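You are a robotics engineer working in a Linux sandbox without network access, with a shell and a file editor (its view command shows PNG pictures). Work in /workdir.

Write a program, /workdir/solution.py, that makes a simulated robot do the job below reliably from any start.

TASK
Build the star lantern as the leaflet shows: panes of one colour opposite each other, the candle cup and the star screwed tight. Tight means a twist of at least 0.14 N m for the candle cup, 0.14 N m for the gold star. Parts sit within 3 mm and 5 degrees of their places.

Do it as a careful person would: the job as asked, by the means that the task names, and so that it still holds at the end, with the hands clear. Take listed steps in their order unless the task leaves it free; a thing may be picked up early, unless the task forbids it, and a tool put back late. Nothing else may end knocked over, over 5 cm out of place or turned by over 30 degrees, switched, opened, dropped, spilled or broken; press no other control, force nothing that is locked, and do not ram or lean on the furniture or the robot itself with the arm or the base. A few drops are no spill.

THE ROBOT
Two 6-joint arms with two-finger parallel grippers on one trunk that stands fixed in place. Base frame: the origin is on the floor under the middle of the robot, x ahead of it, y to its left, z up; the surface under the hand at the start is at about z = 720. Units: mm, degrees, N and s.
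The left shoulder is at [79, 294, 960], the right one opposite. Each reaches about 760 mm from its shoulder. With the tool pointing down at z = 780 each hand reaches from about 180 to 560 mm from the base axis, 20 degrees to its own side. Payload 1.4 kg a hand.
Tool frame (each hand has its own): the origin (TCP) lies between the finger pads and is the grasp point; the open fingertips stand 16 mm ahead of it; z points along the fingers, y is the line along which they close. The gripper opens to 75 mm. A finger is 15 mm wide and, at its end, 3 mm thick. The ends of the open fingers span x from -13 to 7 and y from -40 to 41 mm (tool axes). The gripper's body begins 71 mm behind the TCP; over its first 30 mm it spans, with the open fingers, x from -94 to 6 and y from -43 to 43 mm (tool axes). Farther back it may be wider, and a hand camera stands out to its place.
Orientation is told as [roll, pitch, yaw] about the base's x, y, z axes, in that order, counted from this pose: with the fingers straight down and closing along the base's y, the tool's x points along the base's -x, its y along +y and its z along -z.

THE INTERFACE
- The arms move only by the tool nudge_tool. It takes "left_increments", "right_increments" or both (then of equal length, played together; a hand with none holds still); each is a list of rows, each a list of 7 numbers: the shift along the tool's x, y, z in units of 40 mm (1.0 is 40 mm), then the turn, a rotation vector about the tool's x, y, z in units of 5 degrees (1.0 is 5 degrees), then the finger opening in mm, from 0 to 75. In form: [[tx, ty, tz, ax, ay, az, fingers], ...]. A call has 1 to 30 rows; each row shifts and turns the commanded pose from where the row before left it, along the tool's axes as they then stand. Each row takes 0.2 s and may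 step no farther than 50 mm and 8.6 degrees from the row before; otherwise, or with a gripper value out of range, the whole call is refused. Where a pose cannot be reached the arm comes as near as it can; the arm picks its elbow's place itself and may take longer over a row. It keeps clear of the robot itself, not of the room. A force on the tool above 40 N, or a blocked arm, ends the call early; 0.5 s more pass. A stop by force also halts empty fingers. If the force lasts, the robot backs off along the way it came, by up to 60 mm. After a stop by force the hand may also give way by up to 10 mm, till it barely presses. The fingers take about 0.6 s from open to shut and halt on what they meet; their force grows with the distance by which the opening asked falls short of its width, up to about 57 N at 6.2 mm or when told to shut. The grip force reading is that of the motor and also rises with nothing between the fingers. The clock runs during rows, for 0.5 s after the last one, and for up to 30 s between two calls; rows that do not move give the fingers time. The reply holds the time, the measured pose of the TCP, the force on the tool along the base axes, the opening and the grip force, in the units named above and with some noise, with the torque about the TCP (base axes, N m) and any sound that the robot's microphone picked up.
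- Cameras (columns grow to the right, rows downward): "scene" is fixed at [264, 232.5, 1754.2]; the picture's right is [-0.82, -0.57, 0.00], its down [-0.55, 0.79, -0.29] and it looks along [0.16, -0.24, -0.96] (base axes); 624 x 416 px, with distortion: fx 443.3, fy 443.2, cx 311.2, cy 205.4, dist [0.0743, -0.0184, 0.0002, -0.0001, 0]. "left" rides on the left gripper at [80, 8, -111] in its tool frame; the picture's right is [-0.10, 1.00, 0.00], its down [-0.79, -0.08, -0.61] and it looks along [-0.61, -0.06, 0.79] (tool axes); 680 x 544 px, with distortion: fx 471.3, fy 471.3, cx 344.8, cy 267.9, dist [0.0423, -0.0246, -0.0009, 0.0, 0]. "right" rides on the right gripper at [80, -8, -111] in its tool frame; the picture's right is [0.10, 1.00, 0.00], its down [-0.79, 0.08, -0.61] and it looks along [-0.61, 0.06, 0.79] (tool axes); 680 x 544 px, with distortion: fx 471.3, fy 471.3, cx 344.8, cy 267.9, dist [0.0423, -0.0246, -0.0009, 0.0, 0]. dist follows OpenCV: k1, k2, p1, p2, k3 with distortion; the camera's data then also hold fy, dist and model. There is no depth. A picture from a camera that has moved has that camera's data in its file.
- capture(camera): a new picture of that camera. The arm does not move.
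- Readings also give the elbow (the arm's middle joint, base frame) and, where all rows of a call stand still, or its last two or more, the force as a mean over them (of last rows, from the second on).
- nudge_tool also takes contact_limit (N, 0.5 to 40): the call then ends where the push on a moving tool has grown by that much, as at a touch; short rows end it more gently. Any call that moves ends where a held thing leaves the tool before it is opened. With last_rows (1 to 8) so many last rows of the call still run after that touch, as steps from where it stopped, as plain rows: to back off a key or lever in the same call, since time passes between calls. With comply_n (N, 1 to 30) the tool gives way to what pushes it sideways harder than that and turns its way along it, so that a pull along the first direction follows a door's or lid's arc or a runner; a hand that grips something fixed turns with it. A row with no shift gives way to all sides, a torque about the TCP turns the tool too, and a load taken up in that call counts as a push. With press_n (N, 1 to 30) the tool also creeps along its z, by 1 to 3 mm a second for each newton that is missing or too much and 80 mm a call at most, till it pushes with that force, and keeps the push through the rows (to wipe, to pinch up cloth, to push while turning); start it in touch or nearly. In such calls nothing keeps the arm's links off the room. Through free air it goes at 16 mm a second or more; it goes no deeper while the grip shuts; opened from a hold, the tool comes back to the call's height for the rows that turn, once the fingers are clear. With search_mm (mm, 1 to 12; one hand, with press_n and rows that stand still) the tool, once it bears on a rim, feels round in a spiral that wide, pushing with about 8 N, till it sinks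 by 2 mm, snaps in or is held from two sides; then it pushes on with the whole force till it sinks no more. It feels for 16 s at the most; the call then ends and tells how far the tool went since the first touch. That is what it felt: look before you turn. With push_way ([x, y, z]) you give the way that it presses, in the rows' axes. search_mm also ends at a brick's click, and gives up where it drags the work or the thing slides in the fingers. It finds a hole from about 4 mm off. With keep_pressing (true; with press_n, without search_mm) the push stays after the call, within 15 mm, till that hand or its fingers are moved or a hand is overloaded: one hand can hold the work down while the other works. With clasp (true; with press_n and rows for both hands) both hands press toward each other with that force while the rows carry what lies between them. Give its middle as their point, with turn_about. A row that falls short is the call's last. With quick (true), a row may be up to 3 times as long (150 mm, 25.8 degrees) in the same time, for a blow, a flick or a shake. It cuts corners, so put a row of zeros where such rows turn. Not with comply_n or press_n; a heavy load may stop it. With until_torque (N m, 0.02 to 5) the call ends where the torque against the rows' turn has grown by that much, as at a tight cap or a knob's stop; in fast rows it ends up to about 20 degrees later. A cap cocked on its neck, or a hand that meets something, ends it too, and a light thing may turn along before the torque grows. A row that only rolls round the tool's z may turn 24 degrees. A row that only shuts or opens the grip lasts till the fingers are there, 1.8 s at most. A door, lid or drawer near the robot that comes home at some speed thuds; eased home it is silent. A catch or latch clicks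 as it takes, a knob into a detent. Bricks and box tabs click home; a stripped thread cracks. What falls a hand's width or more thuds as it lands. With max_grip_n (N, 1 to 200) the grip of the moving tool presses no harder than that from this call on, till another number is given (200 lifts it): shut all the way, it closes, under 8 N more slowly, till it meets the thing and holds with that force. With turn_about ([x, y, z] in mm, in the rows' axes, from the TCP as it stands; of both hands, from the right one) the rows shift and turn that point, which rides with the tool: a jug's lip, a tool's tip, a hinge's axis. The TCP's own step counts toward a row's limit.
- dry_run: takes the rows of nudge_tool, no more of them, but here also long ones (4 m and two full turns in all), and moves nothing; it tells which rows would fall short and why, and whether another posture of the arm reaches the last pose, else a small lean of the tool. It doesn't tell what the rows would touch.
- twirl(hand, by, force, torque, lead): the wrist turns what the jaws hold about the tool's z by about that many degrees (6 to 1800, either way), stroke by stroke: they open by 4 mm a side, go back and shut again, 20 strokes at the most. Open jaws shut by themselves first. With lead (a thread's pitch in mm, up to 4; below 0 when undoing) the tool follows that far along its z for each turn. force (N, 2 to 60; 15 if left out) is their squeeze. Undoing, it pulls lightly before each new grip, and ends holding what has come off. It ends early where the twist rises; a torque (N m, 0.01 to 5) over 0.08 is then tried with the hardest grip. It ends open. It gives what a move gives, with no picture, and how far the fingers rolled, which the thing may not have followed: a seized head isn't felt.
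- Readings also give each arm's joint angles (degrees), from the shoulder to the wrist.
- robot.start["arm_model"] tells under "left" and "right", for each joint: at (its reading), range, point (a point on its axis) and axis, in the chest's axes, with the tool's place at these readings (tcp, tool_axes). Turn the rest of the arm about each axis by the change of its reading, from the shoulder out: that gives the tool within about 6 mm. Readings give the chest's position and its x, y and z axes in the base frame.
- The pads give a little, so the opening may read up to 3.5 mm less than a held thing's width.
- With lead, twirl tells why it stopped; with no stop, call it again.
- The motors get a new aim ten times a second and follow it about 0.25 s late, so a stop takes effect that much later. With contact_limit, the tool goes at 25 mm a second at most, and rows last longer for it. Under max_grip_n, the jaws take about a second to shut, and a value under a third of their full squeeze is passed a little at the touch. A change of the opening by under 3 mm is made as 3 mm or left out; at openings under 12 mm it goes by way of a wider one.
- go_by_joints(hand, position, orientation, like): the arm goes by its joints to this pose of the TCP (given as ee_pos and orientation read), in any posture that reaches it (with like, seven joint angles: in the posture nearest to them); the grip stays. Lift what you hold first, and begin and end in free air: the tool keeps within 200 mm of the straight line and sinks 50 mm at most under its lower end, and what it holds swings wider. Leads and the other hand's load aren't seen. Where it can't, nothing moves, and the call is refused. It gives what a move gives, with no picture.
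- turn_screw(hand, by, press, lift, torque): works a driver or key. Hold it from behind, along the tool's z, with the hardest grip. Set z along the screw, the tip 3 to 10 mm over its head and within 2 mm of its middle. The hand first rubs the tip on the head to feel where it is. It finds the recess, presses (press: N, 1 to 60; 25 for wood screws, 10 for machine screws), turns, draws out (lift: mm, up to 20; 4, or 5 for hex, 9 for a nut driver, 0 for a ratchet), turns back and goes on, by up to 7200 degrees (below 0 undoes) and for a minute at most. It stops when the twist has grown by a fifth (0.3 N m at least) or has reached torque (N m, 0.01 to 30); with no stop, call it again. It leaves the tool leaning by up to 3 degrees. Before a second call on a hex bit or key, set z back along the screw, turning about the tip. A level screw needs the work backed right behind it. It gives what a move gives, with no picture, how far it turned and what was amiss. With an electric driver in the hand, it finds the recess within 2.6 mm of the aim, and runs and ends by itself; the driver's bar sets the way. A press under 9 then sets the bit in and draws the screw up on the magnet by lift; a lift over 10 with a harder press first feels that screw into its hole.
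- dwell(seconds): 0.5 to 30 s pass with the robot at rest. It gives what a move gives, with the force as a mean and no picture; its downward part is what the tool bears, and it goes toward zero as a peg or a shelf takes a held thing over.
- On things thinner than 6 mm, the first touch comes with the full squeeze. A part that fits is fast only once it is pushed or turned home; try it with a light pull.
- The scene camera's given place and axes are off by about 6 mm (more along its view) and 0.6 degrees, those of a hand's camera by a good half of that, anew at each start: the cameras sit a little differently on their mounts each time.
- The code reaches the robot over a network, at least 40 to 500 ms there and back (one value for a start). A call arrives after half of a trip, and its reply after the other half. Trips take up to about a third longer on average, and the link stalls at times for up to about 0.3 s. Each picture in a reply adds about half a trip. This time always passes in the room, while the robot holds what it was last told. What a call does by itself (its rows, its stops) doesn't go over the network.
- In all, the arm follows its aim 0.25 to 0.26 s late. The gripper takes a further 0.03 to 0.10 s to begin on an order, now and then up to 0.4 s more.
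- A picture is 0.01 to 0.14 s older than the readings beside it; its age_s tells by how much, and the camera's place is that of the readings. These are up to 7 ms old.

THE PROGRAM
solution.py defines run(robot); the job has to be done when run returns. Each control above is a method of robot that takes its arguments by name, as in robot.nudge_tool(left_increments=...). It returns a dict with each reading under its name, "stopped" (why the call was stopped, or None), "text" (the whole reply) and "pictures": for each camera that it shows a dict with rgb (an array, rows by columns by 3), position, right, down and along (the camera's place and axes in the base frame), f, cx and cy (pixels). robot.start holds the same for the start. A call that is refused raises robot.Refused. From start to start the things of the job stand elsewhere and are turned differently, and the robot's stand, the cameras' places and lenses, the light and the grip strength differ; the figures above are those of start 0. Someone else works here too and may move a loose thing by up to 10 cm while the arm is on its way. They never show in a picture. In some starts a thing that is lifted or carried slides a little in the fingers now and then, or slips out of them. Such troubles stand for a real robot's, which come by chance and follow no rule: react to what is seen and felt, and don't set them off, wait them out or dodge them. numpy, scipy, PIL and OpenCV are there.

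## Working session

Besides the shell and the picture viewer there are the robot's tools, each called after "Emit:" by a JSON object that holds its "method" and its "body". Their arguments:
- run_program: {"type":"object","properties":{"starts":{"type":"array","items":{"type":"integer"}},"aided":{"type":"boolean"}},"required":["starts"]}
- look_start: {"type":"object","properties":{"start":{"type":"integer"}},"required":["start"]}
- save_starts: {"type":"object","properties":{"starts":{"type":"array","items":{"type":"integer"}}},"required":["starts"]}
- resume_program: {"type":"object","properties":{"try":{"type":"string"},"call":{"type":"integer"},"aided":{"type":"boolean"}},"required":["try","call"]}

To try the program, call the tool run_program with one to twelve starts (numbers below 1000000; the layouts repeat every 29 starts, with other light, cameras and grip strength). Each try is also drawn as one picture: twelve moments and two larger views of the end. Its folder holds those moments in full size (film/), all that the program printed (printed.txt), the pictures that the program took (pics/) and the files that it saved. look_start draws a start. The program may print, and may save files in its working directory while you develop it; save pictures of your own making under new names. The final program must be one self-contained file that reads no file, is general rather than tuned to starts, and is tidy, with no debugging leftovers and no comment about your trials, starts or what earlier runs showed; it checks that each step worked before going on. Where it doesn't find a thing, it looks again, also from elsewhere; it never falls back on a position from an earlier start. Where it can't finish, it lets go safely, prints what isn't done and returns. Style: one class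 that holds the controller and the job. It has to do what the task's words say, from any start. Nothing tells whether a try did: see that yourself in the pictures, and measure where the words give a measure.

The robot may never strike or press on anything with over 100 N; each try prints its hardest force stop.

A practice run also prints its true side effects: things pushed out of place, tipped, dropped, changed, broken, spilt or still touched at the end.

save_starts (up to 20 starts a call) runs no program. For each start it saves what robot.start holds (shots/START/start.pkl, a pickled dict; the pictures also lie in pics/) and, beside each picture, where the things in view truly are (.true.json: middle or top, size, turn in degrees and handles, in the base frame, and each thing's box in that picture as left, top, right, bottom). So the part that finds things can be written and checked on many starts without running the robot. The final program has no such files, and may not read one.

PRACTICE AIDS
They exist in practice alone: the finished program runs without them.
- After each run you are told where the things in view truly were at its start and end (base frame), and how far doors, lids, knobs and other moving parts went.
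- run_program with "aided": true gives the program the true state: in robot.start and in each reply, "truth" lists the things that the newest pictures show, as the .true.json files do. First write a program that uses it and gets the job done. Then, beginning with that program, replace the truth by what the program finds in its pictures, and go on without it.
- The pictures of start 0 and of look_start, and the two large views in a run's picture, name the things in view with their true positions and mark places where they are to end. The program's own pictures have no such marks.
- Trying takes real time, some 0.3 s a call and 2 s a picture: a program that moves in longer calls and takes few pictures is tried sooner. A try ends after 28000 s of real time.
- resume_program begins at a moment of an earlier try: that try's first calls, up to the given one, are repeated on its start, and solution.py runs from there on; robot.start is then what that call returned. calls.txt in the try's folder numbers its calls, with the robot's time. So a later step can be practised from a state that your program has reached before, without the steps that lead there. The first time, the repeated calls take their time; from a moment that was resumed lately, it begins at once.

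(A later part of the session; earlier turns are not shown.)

```bash
cd /workdir; cat src/f_fit*
```

```text
    # ---------------------------------------------------------------- fitting a part

    def seat_now(self, seat, supports):
        """A seat of the base's frame, shifted and turned by as much as the parts that bear it stand off their own.

        With None for its supports, the seat is a fixed one in the robot's frame.
        """
        seat = seat if supports is None else self.base.pose @ seat
        if not supports:
            return seat
        due = [square(5, seat[2, 3], *(self.base.pose @ body.seat)[:2, 3]) for body in supports]
        real = np.concatenate([placed(body.pose @ inverse(self.base.pose @ body.seat), top) for body, top in zip(supports, due)])
        due = np.concatenate(due)
        old, new = (points - points.mean(0) for points in (due, real))
        turn = np.degrees(np.arctan2(np.cross(old, new)[:, 2].sum(), (old * new).sum()))
        return pose(real.mean(0)) @ spun(turn) @ pose(-due.mean(0)) @ seat

    def loosen(self, supports):
        """Allows for the play of the base in its brackets, and of some parts on their seats."""
        supports = supports or []
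        self.base.guess = moved(self.board.pose, np.clip(difference(self.base.pose, self.board.pose), -1.2, 1.2))
        self.base.spread = spread((0.6, 0.6, 0.03), (0.03, 0.03, 0.5))
        for body in supports:
            body.guess = self.base.pose @ body.seat
            body.spread = spread(0.3, (0.5, 0.5, 1)) if body.kind == 'post' else spread((0.8, 0.8, 0.3), (0.2, 0.2, 0.8))
        return [self.base, *supports]

    def observe(self, arm, supports, before, shaken=0):
        """Measures the held part, and what it is to be fitted to, with both hands' cameras. Gives the other hand's view.

        An earlier measurement is taken in, if there is one. But a pane, which its own camera sees only edge on,
        is known best by lying flat between the fingers.
        """
        part, views = arm.held, [self.look(self.other(arm)), self.look(arm)]
        part.guess, part.spread = part.pose, self.held_spread(arm)
        if part.kind == 'pane':
            normal, up = np.sign(arm.grasp[1, 1]) * Y, unit(arm.grasp[:3, 2] * (1, 0, 1))
            part.guess = self.tool(arm) @ pose(arm.grasp[:3, 3] * (1, 0, 1), np.c_[np.cross(normal, up), normal, up])
            views.pop()
        elif before:
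            part.guess = self.forward(arm, arm.joints) @ before.grasp
            part.spread = 3 * (before.doubt + shaken) + spread(0.25, 0.1)
        expected = part.pose
        self.measure(views, part, self.loosen(supports))
        if part.score < 0.5:
            part.guess, part.spread = expected, 16 * self.held_spread(arm)
            self.measure(views, part, self.loosen(supports))
        if part.score < 0.45 or part.marks < 25:
            part.pose = expected
            raise Setback(f'the {part.kind} is not seen in the hand')
        for body in self.loosen(supports):
            body.missed = body.score < 0.25 and body.marks > 60
            if body.missed:
                raise Setback(f'the {body.kind} is not as it was left')
        arm.grasp = inverse(self.tool(arm)) @ part.pose
        if part.kind == 'post' and part.pose[:3, 0] @ expected[:3, 0] < 0.7:
            raise Setback('the grooves of the post face another way')
        return views[0]

    def over_mouth(self, arm, mouth, gap):
        """The tool pose from which the shoulder alone swings the held part into a mouth, and the weights of a miss there.

        A pane's swing leads between the posts' tenons first, and they guide it from there on.
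        """
        goal = self.reach(arm, mouth @ inverse(arm.grasp))
        if np.isnan(goal).any():
            raise Setback(f'the seat of the {arm.held.kind} is out of reach with this grip')
        swing = self.jacobian(arm, goal, mouth[:3, 3])[:, 1]
        above, along_swing = self.tool(arm, goal + gap / swing[2] * np.eye(6)[1]), np.eye(6)
        along_swing[:2, 2] = -swing[:2] / swing[2]
        if arm.held.kind == 'pane' and mouth[2, 3] > self.base.pose[2, 3] + 100:
            above = moved(above, 9 * (along_swing[:3, 2] @ mouth[:3, 0]) * mouth[:3, 0])
        return above, self.tolerance(arm.held) @ along_swing

    def line_up(self, arm, mouth, supports, before, gap, enough=1.4):
        """Measures the held part and corrects it in turn, till it is ready to swing in. Gives the last measurement."""
        part = arm.held
        for attempt in range(7):
            view = self.observe(arm, supports, before)
            above, weights = self.over_mouth(arm, self.seat_now(mouth, supports), gap)
            miss = np.linalg.norm(weights @ difference(above @ arm.grasp, part.pose)) - 0.3 * attempt
            if miss < enough or attempt == 6:
                return Record(grasp=inverse(self.forward(arm, arm.joints)) @ part.pose, doubt=part.doubt, view=view,
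                              ready=miss < enough)
            self.aim(arm, above, (above @ arm.grasp)[:3, 3], weights, 8)

    def bring(self, arm, mouth, supports):
        """Carries the held part over where it meets the lantern and lines it up, as seen from one side or two."""
        part, way, before = arm.held, HANDLING[arm.held.kind], None
        self.travel(arm, self.reach(arm, lifted(self.seat_now(mouth, supports), way.hover) @ inverse(arm.grasp)))
        view = self.look(arm)
        part.guess, part.spread = part.pose, self.held_spread(arm)
        part.doubt = part.spread
        if part.kind != 'pane':
            self.measure([view], part, self.loosen(supports))
            part.pose = part.guess
        for enough in (2,) if part.kind == 'pane' else (3, 1.4):
            if before is None or self.vagueness(part) > 0.5:
                part.spread = 3 * part.doubt
                watched = self.watch(self.other(arm), part.pose[:3, 3] + 10 * Z, [part], avoid=[before.view] if before else [])
                if not (watched or before or supports is None):
                    raise Setback(f'there is no place to watch the {part.kind} from')
            before = self.line_up(arm, mouth, supports, before, way.gap, enough)
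        if part.kind == 'pane' and before.ready:
            self.swing(arm, self.height_over(part, mouth, supports) - 7)
        return before

    def height_over(self, part, seat, supports):
        return part.pose[2, 3] - self.seat_now(seat, supports)[2, 3]

    def wiggles(self, arm, size):
        """Turns of single joints, to and fro, that shift the held part's foot sideways by about some millimetres."""
        part, band, turns = arm.held, self.band(arm, arm.joints), []
        effects = self.jacobian(arm, arm.joints, part.pose[:3, 3]) * np.array([1, 1, 1, 0.3, 0.3, 1.5])[:, None]
        across = unit(np.cross(Z, part.pose[:3, 0]))
        for direction in [across] if part.kind == 'pane' else [across, part.pose[:3, 0]]:
            gains = np.abs(direction @ effects[:3])
            joint = (gains / (np.linalg.norm(effects, axis=0) + 0.3) * (1, 0, 0, 1, 1, 1)).argmax()
            turn = (band[joint] + min(size / gains[joint], 2.5)) * np.eye(6)[joint]
            turns += [share * turn for share in (0.6, 0.8, 1, 1, -0.5, -0.7, -0.85, -1, -1, 0.6, 0)]
        return turns

    def swing(self, arm, depth, more=(), level=None):
        """Lowers or lifts the held part with the shoulder alone. Till below some level, it goes on by more (depth, wiggle)."""
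        part, shoulder = arm.held, np.eye(6)[1]
        rate = -self.jacobian(arm, arm.joints, part.pose[:3, 3])[2, 1]
        start, band = self.resting(arm, arm.joints), np.sign(depth) * self.band(arm, arm.joints)[1]
        turn = 0.8 * band
        for beyond, size in ((0, 0), *more):
            turns = np.linspace(turn, band + (depth + beyond) / rate, 3 if size else 2 + int(abs(depth) / 3))
            aims = [start + turn * shoulder for turn in turns]
            self.play(arm, aims + [aims[-1] + wiggle for wiggle in (self.wiggles(arm, size) if size else (0, 0))])
            self.check_hold(arm)
            turn = turns[-1]
            if more and part.pose[2, 3] < level:
                return

    def press(self, arm, force, point, steps=4):
        """Leans the joints' aims so that a point on the tool bears on what it touches with a force."""
        lean, band = self.lean(arm, arm.joints, force, point), self.band(arm, arm.joints)
        goal = self.resting(arm, arm.joints) + lean + np.clip(lean, -band, band)
        return self.play(arm, np.linspace(arm.aimed, goal, steps + 1)[1:])

    def swing_in(self, arm, mouth, supports, before):
        """Swings the lined up part down. Tells whether its foot has gone into its hole or grooves, or over its pegs.

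        A part that goes in deep tells by the readings; with a leaning pane or a thread it takes a look. A pane is not
        wiggled, as the loose posts would only follow it.
        """
        part, level, lean = arm.held, self.seat_now(mouth, supports)[2, 3], np.arccos(min(mouth[2, 2], 1))
        depth, shallow, felt, seen = part.pose[2, 3] - level, lean > 0.05 or part.kind in THREADED, 0, 2.2
        if part.kind == 'pane' and supports:
            dip = min((4.1 - 2.9 * np.cos(lean)) / np.tan(lean + 0.01) - 1.45 * np.sin(lean), 4)
            felt, seen = 0.8 * dip, 0.75 * dip - 0.85
            self.swing(arm, depth + 7.5)
        else:
            self.swing(arm, depth + (6 if shallow else 8), ((3, 2.5), (7, 4.5)), level - (4.5 if shallow else 6))
        if level - part.pose[2, 3] > 6 and not shallow:
            return True
        if level - part.pose[2, 3] < felt:
            return False
        try:
            view = self.observe(arm, supports, before, spread(0.8, 0.4))
        except Setback:
            return False
        off = (part.pose - self.seat_now(mouth, supports))[:3, 3]
        return (off[2] < -seen and abs(off @ mouth[:3, 0]) < 2.5 and abs(off @ mouth[:3, 1]) < 3.5
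                and (part.kind != 'pane' or (self.overlaps(part, supports or [], view) > 1.5).all()))

    def overlaps(self, pane, posts, view):
        """How far a pane reaches into the groove of each of its posts, which it pushes aside if it has missed that."""
        laps = []
        for post in posts:
            upright = post.pose = post.guess = self.base.pose @ post.seat
            post.spread = spread(0.3, (2, 2, 1.5))
            self.measure([view], post)
            laps.append(54 - abs(placed(inverse(pane.pose) @ (post.pose if post.score > 0.45 else upright), 142 * Z)[0]))
            post.pose = upright
        return np.array(laps)

    def enter(self, arm, mouth, supports):
        """Gets the held part's foot in. Where it is held up, it is lifted and tried again a little to one side."""
        part, way = arm.held, HANDLING[arm.held.kind]
        for sides in ((0, 0.5, -0.6), (0, -0.6, 0.8), (0, 1.3, -1.3)):
            before = self.bring(arm, mouth, supports)
            for number, side in enumerate(sides * int(before.ready)):
                if number or part.kind == 'pane':
                    gap = np.clip(self.height_over(part, mouth, supports), 4, 11 if part.kind == 'pane' else 8)
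                    before = self.line_up(arm, mouth @ pose(side * Y), supports, before, gap)
                if before.ready and self.swing_in(arm, mouth, supports, before):
                    return
                self.swing(arm, self.height_over(part, mouth, supports) - 8)
                before.doubt = before.doubt + spread(0.4, 0.2)
            self.swing(arm, self.height_over(part, mouth, supports) - way.hover)
        raise Setback(f'the {part.kind} does not go in')

    def lower(self, arm, berth, supports):
        """Lowers the held part from its mouth to where it is let go. On a long way down it is set right at times."""
        part, goal = arm.held, berth @ inverse(arm.grasp)
        height, weights = part.pose[2, 3] - berth[2, 3], np.diag([1, 0.8, 0.15, 1, 1, 0.8]) @ self.in_axes(berth)
        for rise in [*np.arange(height - 18, 12, -28), 0]:
            self.slide(arm, lifted(goal, rise))
            left = part.pose[2, 3] - berth[2, 3]
            if rise == 0 or left > rise + 9:
                break
            self.aim(arm, lifted(goal, rise), part.pose[:3, 3], weights, 3)
        if part.kind == 'pane' and (left > 9 or self.overlaps(part, supports, self.look(self.other(arm), supports)).sum() < 2):
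            for rise in np.linspace(left, height + 30, 5)[1:]:
                self.slide(arm, lifted(goal, rise))
            raise Setback('the pane has left its grooves')

    def tip_up(self, arm):
        """Opens the fingers round a pane that leans in the mouths of its grooves, and eases it upright with one of them."""
        pane, tool, arm.held, arm.bias = arm.held, lifted(self.tool(arm), -3), None, np.zeros(6)
        self.relax(arm)
        foot, outward = pane.pose[:3, 3], -unit(pane.pose[:3, 2] * (1, 1, 0))
        lean, side = np.arccos(pane.pose[2, 2]), -np.sign(tool[:3, 1] @ outward)
        wrist = (tool @ inverse(FLANGE))[:3, 3]
        tools = np.array([pose(wrist) @ spun(yaw) @ pose(-wrist) @ tool for yaw in np.arange(-40, 40, 0.25)])
        for opening, share in ((14, 0.9), (22, 0.7), (32, 0.45), (44, 0.2), (44, 0)):
            tips = (tools @ np.array([(x, side * opening / 2, 14, 1) for x in (8.5, -3)]).T)[:, :3].transpose(0, 2, 1) - foot
            misses = np.abs((tips @ outward + tips[..., 2] * np.tan(share * lean)).max(1) + 1.5)
            arm.opening = opening
            self.slide(arm, tools[misses.argmin()], 0.3)
        self.play(arm, [arm.aimed] * 3)
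        self.slide(arm, lifted(self.tool(arm), 20))

    def claim(self, arm, places):
        """Keeps the other arm out of the room that this one needs to take its part to some places and let go."""
        tools = places @ inverse(arm.grasp)
        soon = self.reach(arm, np.r_[tools, tools @ pose(-STAND_OFF * Z)])
        arm.soon = soon[self.leeway(soon) > 0]

    def fit_in(self, arm, seat, plan, supports):
        """Puts the held part on its seat and lets go."""
        part = arm.held
        self.claim(arm, self.base.pose @ seat @ np.array([plan.mouth, plan.berth]))
        self.enter(arm, seat @ plan.mouth, supports)
        if plan.berth[2, 2] < 0.999:
            self.tip_up(arm)
        else:
            self.lower(arm, self.seat_now(seat @ plan.berth, supports), supports)
            if plan.berth[2, 3] == 0:
                self.press(arm, -4 * Z, part.pose[:3, 3])
            self.let_go(arm)
        arm.soon = []
        self.check_seat(arm, part, seat @ plan.turn, supports)

    def sits(self, part, seat, supports, views):
        """Whether some views show a part in its place, within the play of its seat, and what bears it unshaken."""
        part.pose = part.guess = lifted(self.seat_now(seat, supports), part.gap)
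        part.spread = spread((1, 1, 2), (0.7, 0.7, 15 if part.kind == 'star' else 3))
        self.measure(views, part, self.loosen(supports))
        off = np.abs(difference(part.pose, part.guess))
        return (part.score > 0.45 and part.marks > 20 and off[:3].max() < 2.5 and off[3:5 + (part.kind == 'post')].max() < 4
                and all(body.score > 0.42 for body in supports if body.marks > 50))

    def check_again(self, arm, part, supports):
        """Lets a part that was seated prove it anew."""
        seat, part.seat, part.carrier = part.seat, None, None
        self.base.riders = [rider for rider in self.base.riders if rider is not part]
        self.check_seat(arm, part, seat, supports)

    def check_seat(self, arm, part, seat, supports):
        """Looks whether a part that has been let go sits in its place. If so, it belongs to the lantern from now on."""
        part.shape, part.pose = SHAPES.get('seated ' + part.kind, part.shape), self.seat_now(seat, supports)
        views, used = [self.look(each, [part]) for each in self.arms], []
        for watcher in [arm, self.other(arm)] * 2 + [None]:
            if self.sits(part, seat, supports, views):
                part.seat, part.carrier, part.firm, part.missed = seat, self.base, True, False
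                self.base.riders.append(part)
                return
            if watcher:
                part.pose, part.spread = part.guess, spread(2, 2)
                self.watch(watcher, placed(part.pose, 1.5 * part.shape.middle * Z), [part], (215, 270, 330), used, 1.5)
                views = [self.look(watcher, [part])]
                used += views
        part.shape, part.firm = SHAPES[part.kind], False
        raise Setback(f'the {part.kind} is not on its seat')
```

```bash
cd /workdir; cat src/e_choose* src/e_grip*
```

```text
    # ---------------------------------------------------------------- choosing grips

    @staticmethod
    def poise(postures):
        """How far postures are from a stretched elbow or a folded wrist. Below a third the joints get unsteady."""
        return np.sin(np.radians(np.minimum(postures[..., 2] + 76.2, 90))) * np.tanh(2.3 * np.cos(np.radians(postures[..., 4])))

    def ease(self, arm, tools, width, rises, bodies, steady=0.2):
        """How well the arm can take some tool poses, come and go with open fingers, and rise with shut ones."""
        stages = [tools @ pose(-back * Z) for back in (20, STAND_OFF, 0)] + [lifted(tools, rise) for rise in rises]
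        postures = self.reach(arm, np.array(stages))
        leeway, poise = self.leeway(postures).min(0), np.nan_to_num(self.poise(postures[2:-1]).min(0))
        room = np.where((leeway > 1) & (poise > steady), 8.0, 0)
        caution = [1 if body.shape.cloud is None else 0.5 for body in bodies for _ in body.shape.solids] + [1]
        for number, stage in enumerate(postures):
            fine = room > 1
            if fine.any():
                gaps = self.gaps(arm, stage[fine], bodies, width + SPARE * (number < 3))
                room[fine] = np.minimum(room[fine], 1 + ((gaps - 1) * caution).min(1))
        merit = np.sqrt(room.clip(0) / 8) + 0.5 * np.sqrt(leeway.clip(0, 20) / 20) + 4 * poise.clip(0, 0.45) - 1.3
        return np.where(room > 1, merit, -np.inf)

    def rate_grips(self, arm, parts, places, rises, wanted=slice(None), turns=None, steady=0.2):
        """For each grip, how well it suits one of some parts in one or more places, and which alike turn it needs."""
        way, bodies = HANDLING[parts[0].kind], self.obstacles(arm, parts * (len(parts) == 1), partner=False)
        turns = way.turns if turns is None else turns
        turned = places[..., None, :, :] @ turns
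        scores = np.full((*turned.shape[:-2], len(way.grips)), -np.inf)
        scores[..., wanted] = self.ease(arm, turned[..., None, :, :] @ way.grips[wanted], way.width, rises, bodies, steady)
        scores[turned[..., 2, 2] < -0.9] = -np.inf
        return scores.max(-2), turns[scores.argmax(-2)]

    @staticmethod
    def approaches(part):
        """The ways onto a seat: where the part meets the lantern and where it is let go, in the seat's frame, and a cost.

        A pane that cannot be held all the way slides the rest. One that cannot be held upright is set in leaning.
        """
        mouth = pose(HANDLING[part.kind].entry * Z)
        ways = [(mouth, np.eye(4), 0)]
        if part.kind == 'pane':
            ways += [(mouth, pose(height * Z), height / 80) for height in (8, 16, 24, 32, 45, 65, 90)]
            ways += [(mouth @ spun(lean, X),) * 2 + (2 + abs(lean) / 4,) for lean in (*range(8, 37, 4), -8, -12, -16)]
        return ways

    def ways_to_fit(self, parts, seat, takes):
        """For each arm, how well each grip suits the seat, by the best approach that one of the takes allows, if any."""
        part, best = parts[0], (-np.inf,)
        way, turns = HANDLING[part.kind], np.array(all_round(12)) if part.kind == 'star' else None
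        for (steady, risk), (mouth, berth, cost) in itertools.product(
                ((0.33, 0), (0.2, 12)) if part.kind == 'pane' else [(0.2, 0)], self.approaches(part)):
            if best[0] < 4.2 - cost - risk:
                depth = mouth[2, 3] - berth[2, 3]
                rises = [*np.arange(0, depth + 1, 40), depth + way.gap, depth + way.hover]
                fits = [self.rate_grips(arm, parts, seat @ berth, rises, turns=turns, steady=steady) for arm in self.arms]
                direct = max((take.scores + fits[take.side][0] + way.merits).max() for take in takes)
                score = max(direct, max(scores.max() for scores, _ in fits) - 99) - cost - risk
                best = max(best, (score, mouth, berth, fits), key=lambda entry: entry[0])
        if best[0] == -np.inf:
            raise Setback(f'the seat of the {part.kind} is out of reach')
        return best[1:]

    def ways_to_take(self, parts):
        """For each part and arm, how well each grip suits. A part that is in a hand has only the grip nearest to its own."""
        way, takes = HANDLING[parts[0].kind], []
        for side, arm in enumerate(self.arms):
            if arm.held:
                apart = inverse(way.turns[:, None] @ way.grips) - arm.grasp
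                apart = np.linalg.norm(apart[..., :3, :3], axis=(2, 3)) + np.linalg.norm(apart[..., :3, 3], axis=2) / 100
                return [Record(side=side, part=arm.held, turns=way.turns[apart.argmin(0)],
                               scores=np.where(apart.min(0) == apart.min(), 2.0, -np.inf))]
        for side, part in itertools.product((0, 1), parts):
            scores, turns = self.rate_grips(self.arms[side], [part], part.pose, [self.lift_for(part)])
            outer = np.linalg.norm((part.pose - self.base.pose)[:2, 3]) / 250 - 1 if part.kind == 'post' else 0
            takes.append(Record(side=side, part=part, scores=scores + outer, turns=turns))
        return takes

    def pair_up(self, takes, puts):
        """The best grip that serves both for taking a part and for putting it somewhere."""
        totals = [take.scores + puts[take.side][0] + HANDLING[take.part.kind].merits for take in takes]
        totals = totals + self.unrest * self.random.normal(size=np.shape(totals))
        number, index = np.unravel_index(np.argmax(totals), np.shape(totals))
        take = takes[number]
        return Record(score=totals[number][index], arm=self.arms[take.side], part=take.part, taken=take.turns[index],
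                      grip=HANDLING[take.part.kind].grips[index], turn=puts[take.side][1][index])

    def free_places(self, parts, count):
        """Random batches of poses on the board in which one of some parts may be set down well clear of other things."""
        bodies = [Record(shape=shape(solids=[solid for solid in body.shape.solids if solid[:, 2].max() > 0]), pose=body.pose)
                  for body in self.resting_things(parts * (len(parts) == 1))]
        stances = np.array(self.ways_to_rest(parts[0], self.board.pose[:3, 3], 15, safe=True))
        cloud, found = np.concatenate([*parts[0].shape.solids, parts[0].shape.cloud[::4]]), np.zeros((0, 4, 4))
        for _ in range(3000):
            places = self.random.choice(stances, 40)
            places[:, :2, 3] += self.random.uniform((-205, -380), (100, 380), (40, 2))
            points = cloud @ places[:, :3, :3].transpose(0, 2, 1) + places[:, None, :3, 3]
            x, y, z = np.moveaxis(placed(inverse(self.board.pose), points), -1, 0)
            within = (((x > -209) & (x < 118) | (z > 8)) & (np.abs(y) < 412) & (x < 130)).all(1)
            points[..., 2] = self.board.pose[2, 3] + 4
            found = np.r_[found, places[within & (self.room(points, np.zeros(len(cloud)), bodies).min(1) > 14)]]
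            while len(found) >= count:
                yield found[:count]
                found = found[count:]

    def free_sockets(self, part):
        """The poses in which a part may be stuck into an empty socket of its rack."""
        rack = RACKS.get(part.kind, Record(sockets=[]))
        return [self.board.pose @ socket @ turn for socket in rack.sockets for turn in all_round(rack.turns) if not any(
            np.linalg.norm((body.pose - self.board.pose @ socket)[:2, 3]) < 20 for body in self.resting_things())]

    def detour(self, parts, takes, fits):
        """Plans to put a part somewhere where it can be gripped anew, in a way that suits its seat."""
        way, best = HANDLING[parts[0].kind], (-np.inf, None)
        wanted = [np.isfinite([fits[side][0]] + [take.scores for take in takes if take.side == side]).any(0) for side in (0, 1)]

        def rated(places):
            return [self.rate_grips(arm, parts, places, [way.lift], mask) for arm, mask in zip(self.arms, wanted)]

        def better(places, cost):
            puts = rated(places)
            there = np.max([puts[take.side][0] + take.scores + way.merits for take in takes], (0, 2))
            onward = np.max([put[0] + fit[0] + way.merits for put, fit in zip(puts, fits)], (0, 2))
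            scores = np.minimum(there, np.where(onward > -np.inf, onward, there - 9)) - cost
            return max(best, (scores.max(), places[scores.argmax()]), key=lambda entry: entry[0])

        if not any(np.isfinite(take.scores).any() for take in takes):
            raise Setback(f'no grip reaches the {parts[0].kind}')
        sockets, batch = self.free_sockets(parts[0]), 6000 // (len(way.turns) * np.sum(wanted)) + 1
        best = better(np.array(sockets), 1) if sockets else best
        for count, places in enumerate(itertools.islice(self.free_places(parts, batch), 80 * bool(way.stances))):
            best = better(places, 0)
            if best[0] > 3.1 - count / 40:
                break
        if best[0] == -np.inf:
            raise Setback(f'there is no place to grip the {parts[0].kind} anew')
        plan = self.pair_up(takes, rated(best[1]))
        plan.score, plan.place = best[0], best[1] @ plan.turn
        return plan

    def plan(self, parts, seat):
        """Chooses a part, an arm and a grip: for the seat or, failing that, for a place where it can be gripped anew."""
        takes = self.ways_to_take(parts)
        mouth, berth, fits = self.ways_to_fit(parts, seat, takes)
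        plan = self.pair_up(takes, fits)
        plan.mouth, plan.berth, plan.place = mouth @ plan.turn, berth @ plan.turn, None
        return plan if plan.score > -np.inf else self.detour(parts, takes, fits)

    def plan_ahead(self, part):
        """Plans to move a part now if it will be hard to get at beside the finished lantern. Gives None otherwise."""
        takes, present = self.ways_to_take([part]), self.things
        future = [Record(shape=SHAPES[kind], pose=self.base.pose @ spun(90 * turn) @ SEATS[kind])
                  for kind, count in (('post', 4), ('pane', 4), ('frame', 1), ('roof', 1)) for turn in range(count)]
        try:
            self.things = [self.board, self.base, *future]
            later = self.ways_to_take([part])
            fits = self.ways_to_fit([part], self.base.pose @ SEATS[part.kind], later)[2]
            if self.pair_up(later, fits).score > 2.4:
                return None
            self.things = present + future
            return self.detour([part], takes, fits)
        except Setback:
            return None
        finally:
            self.things = present

    # ---------------------------------------------------------------- taking hold

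    def measure(self, views, part, loose=()):
        """Finds a part near its guessed pose in each view by itself, then fits it to all of them at once."""
        free, matches, best = [part, *loose], [], (0, part.pose)
        marks = free + [body for body in self.resting_things(free) if body.firm]
        shift, turn = np.sqrt([part.spread.diagonal()[:3].max(), part.spread.diagonal()[3:5].max()])
        for view in views:
            part.pose = part.guess
            distance = np.linalg.norm(view.pose[:3, 3] - placed(part.pose, part.shape.middle * Z))
            radius = 4 + 2.5 * min(shift + turn, 14) * view.focal[0] / distance
            found = self.match(view, [part], part, self.draws(part, 10), radius, self.known([part])) > 0.5
            best = max(best, (part.score * min(part.marks, 100), part.pose), key=lambda entry: entry[0])
            matches += [self.matched(view, body, own, 1) for body, own in zip(marks, self.outlines(view, marks, self.known(marks)))
                        if len(own[0]) and (found if body is part else view.fair)]
        part.pose = best[1]
        for width in (12, 4):
            self.solve(matches, [*views, *free], width)
        self.fit(views, marks, [*views, *free], self.known(marks), (2, 1.4, 1, 0.8))
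        if part.kind == 'post' and part.score > 0.6:
            self.face_grooves(views, part)

    def face_grooves(self, views, post):
        """Turns a post's model about its axis, so that its grooves lie where the views show dark lines."""
        grid, votes = np.array([[(-9.9, y, z) for z in range(22, 136, 6)] for y in (-7, -5, -1.2, 0, 1.2, 5, 7)]), np.zeros(4)
        for view, turn in itertools.product(views, range(4)):
            face = post.pose @ spun(90 * turn)
            points = placed(face, grid)
            sight = points[3, 9] - view.pose[:3, 3]
            shown = self.visible(view, points.reshape(-1, 3), self.known()).reshape(7, -1).all(0)
            if shown.sum() > 4 and view.focal[0] * (sight @ face[:3, 0]) / (sight @ sight) > 0.7:
                pixels = self.project(view, points[:, shown]).astype(np.float32)
                light = np.log(cv2.remap(view.image, pixels, None, cv2.INTER_LINEAR).sum(2) + 20)
                darkness = np.median(np.minimum(light[:2].mean(0), light[5:].mean(0)) - light[2:5].min(0))
                votes[turn] += np.clip(darkness - 0.25, -0.25, 0.5)
        post.pose = post.pose @ spun(90 * (votes + np.roll(votes, 1) + (0.15, 0, 0, 0)).argmax())

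    def confirm(self, view, part):
        """Fits a part at rest anew, close to where it was or else a little farther off. Tells whether it is there."""
        before, upright = part.pose, part.pose[2, 2] > 0.9
        doubt = {'post': spread(0.5, (0.5, 0.5, 1.5)), 'pane': spread((1.5, 1, 0.4), (1, 0.4, 1)), 'star': spread(2.5, 3.5)}
        doubt = doubt.get(part.kind if upright or part.kind == 'star' else None, spread((3, 3, 0.4), (0.3, 0.3, 3)))
        for part.spread, least in ((doubt, 0.55), (9 * doubt, 0.55), (spread(5, 8), 0.64)):
            part.guess = before
            self.measure([view], part)
            part.firm = part.score > least and part.marks > 25
            if part.firm:
                return True
        part.pose = before
        return False

    def aim(self, arm, tool, point, slack, tries=10):
        """Brings the tool to a nearby pose, with a point that rides on it within some slack."""
        goal = self.reach(arm, tool)
        if np.isnan(goal).any():
            raise Setback('out of reach')
        self.anchor(arm)
        if (np.abs(goal - arm.joints) > 1.2).any():
            self.slide(arm, tool)
        return self.trim(arm, goal, point, slack, tries)

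    def open_wide(self, arm):
        """Opens an empty hand fully if there is room, which clears its camera's view."""
        if not arm.held and arm.opening < 75 and self.clearance(arm, arm.joints[None], self.obstacles(arm), 75)[0] > 4:
            self.fingers(arm, 75)

    def come_up(self, arm, tool, width):
        """Takes the open hand to where it stands off from a grip."""
        goal = self.reach(arm, tool @ pose(-STAND_OFF * Z))
        if np.isfinite(goal).all() and self.clearance(arm, goal[None], self.obstacles(arm, partner=False), arm.opening)[0] < 10:
            self.fingers(arm, width + SPARE)
        self.travel(arm, goal)
        self.open_wide(arm)

    def take(self, arm, part, grip):
        """Grips a part, after a look at it from close by, and lifts it."""
        way, expected = HANDLING[part.kind], part.pose
        self.park(self.other(arm))
        self.come_up(arm, part.pose @ grip, way.width)
        view = self.look(arm, [part])
        shown = len(self.outlines(view, [part], self.known([part]))[0][0]) > 40
        if shown and not self.confirm(view, part):
            raise Setback(f'the {part.kind} is not where it was')
        if np.abs(difference(part.pose @ grip, expected @ grip)).max() > 9:
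            raise Setback(f'the {part.kind} has shifted')
        tool = self.tool(arm) @ arm.mount @ inverse(view.pose) @ part.pose @ grip
        self.fingers(arm, way.width + SPARE)
        self.slide(arm, lifted(tool, 1.5))
        self.aim(arm, tool, tool[:3, 3], np.diag([0.5, 0.8, 0.6, 0.6, 0.5, 0.6]) @ self.in_axes(tool))
        off = difference(np.eye(4), inverse(self.tool(arm)) @ tool)
        if np.abs(off).max() < 5:
            self.fingers(arm, 0, 60)
        part.origin = part.pose
        arm.held, arm.grasp = part, inverse(grip @ moved(np.eye(4), off * (1, 0, 1, 0, 1, 0)))
        if not -4.5 < arm.width - way.width < 3:
            self.let_go(arm)
            part.firm = False
            raise Setback(f'the grip on the {part.kind} has missed')
        flat = 0.3 if part.kind == 'pane' else 1
        arm.grasp_doubt, arm.stop = spread((1.5, 0.5 * flat, 1.5), (0.7 * flat, 2, 0.7 * flat)), None
        self.slide(arm, lifted(self.tool(arm), self.lift_for(part)))
        if part.kind != 'pane':
            self.see_grasp(arm)

    def on_lantern(self, part):
        return np.abs(placed(inverse(self.base.pose), placed(part.pose, part.shape.middle * Z))[:2]).max() < 65

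    def lift_for(self, part):
        """How far a part has to rise to come clear. A pane between the posts has to rise above them."""
        between = part.kind == 'pane' and self.on_lantern(part)
        return max(HANDLING[part.kind].lift, between * (self.base.pose[2, 3] + 166 - part.pose[2, 3]))

    def check_hold(self, arm):
        """Raises a setback if the hand has lost its part."""
        part, stop, arm.stop = arm.held, arm.stop, None
        if part and (arm.width < HANDLING[part.kind].width - 6 or 'held thing left' in str(stop)):
            arm.held, part.pose, part.firm = None, part.origin, False
            self.fingers(arm, HANDLING[part.kind].width + SPARE)
            raise Setback(f'the {part.kind} has slipped out of the hand')

    def set_down(self, arm, place):
        """Sets the held part down on the board, or sticks it into its rack."""
        part, way = arm.held, HANDLING[arm.held.kind]
        if part.kind in RACKS and place[2, 2] > 0.9:
            self.claim(arm, place[None])
            self.enter(arm, lifted(place, RACKS[part.kind].depth), None)
        else:
            self.travel(arm, self.reach(arm, lifted(place, way.lift) @ inverse(arm.grasp)))
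            self.look(arm)
            self.see_grasp(arm)
            tool = lifted(place, 5) @ inverse(arm.grasp)
            self.slide(arm, lifted(tool, 1))
            self.aim(arm, tool, tool[:3, 3], np.diag([0.2, 0.2, 0.4, 0.7, 0.7, 0.3]))
        self.slide(arm, lifted(place, -3) @ inverse(arm.grasp), 0.25)
        if part.pose[2, 3] > place[2, 3] + 10:
            self.slide(arm, lifted(self.tool(arm), way.lift))
            raise Setback(f'the {part.kind} is held up on its way down')
        self.let_go(arm)
        part.pose, arm.soon = place, []
        self.confirm(self.look(arm, [part]), part)

    @staticmethod
    def in_axes(frame):
        return np.kron(np.eye(2), frame[:3, :3].T)

    def see_grasp(self, arm):
        """Finds how the held part sits between the fingers, in the hand's own picture."""
        view, part = self.snap(arm.name), arm.held
        view.pose = self.tool(arm) @ arm.mount
        self.screen(arm, view)
        part.guess, part.spread = part.pose, self.held_spread(arm, 0)
        self.match(view, [part], part, self.draws(part, 12), 20, keep=4)
        if part.score > 0.45 and part.marks > 20:
            arm.grasp = inverse(self.tool(arm)) @ part.pose
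        self.carry_along(arm)
        return view

    def held_spread(self, arm, share=1.0):
        """How doubtful the held part's pose is: by its seat in the fingers, and by the arm's errors."""
        tool, foot = self.tool(arm), arm.held.pose[:3, 3]
        lever = np.eye(6)
        lever[:3, 3:] = np.radians(np.cross(np.eye(3), foot - tool[:3, 3])).T
        lever = lever @ self.in_axes(tool).T
        return lever @ arm.grasp_doubt @ lever.T + share * self.tool_doubt(arm, foot)

    def let_go(self, arm):
        """Opens the fingers and draws them away from the part."""
        part, arm.held, arm.bias = arm.held, None, np.zeros(6)
        self.relax(arm)
        self.fingers(arm, HANDLING[part.kind].width + SPARE)
        self.play(arm, [arm.aimed] * 2)
        self.slide(arm, self.tool(arm) @ pose(-STAND_OFF * Z))
        self.open_wide(arm)
```

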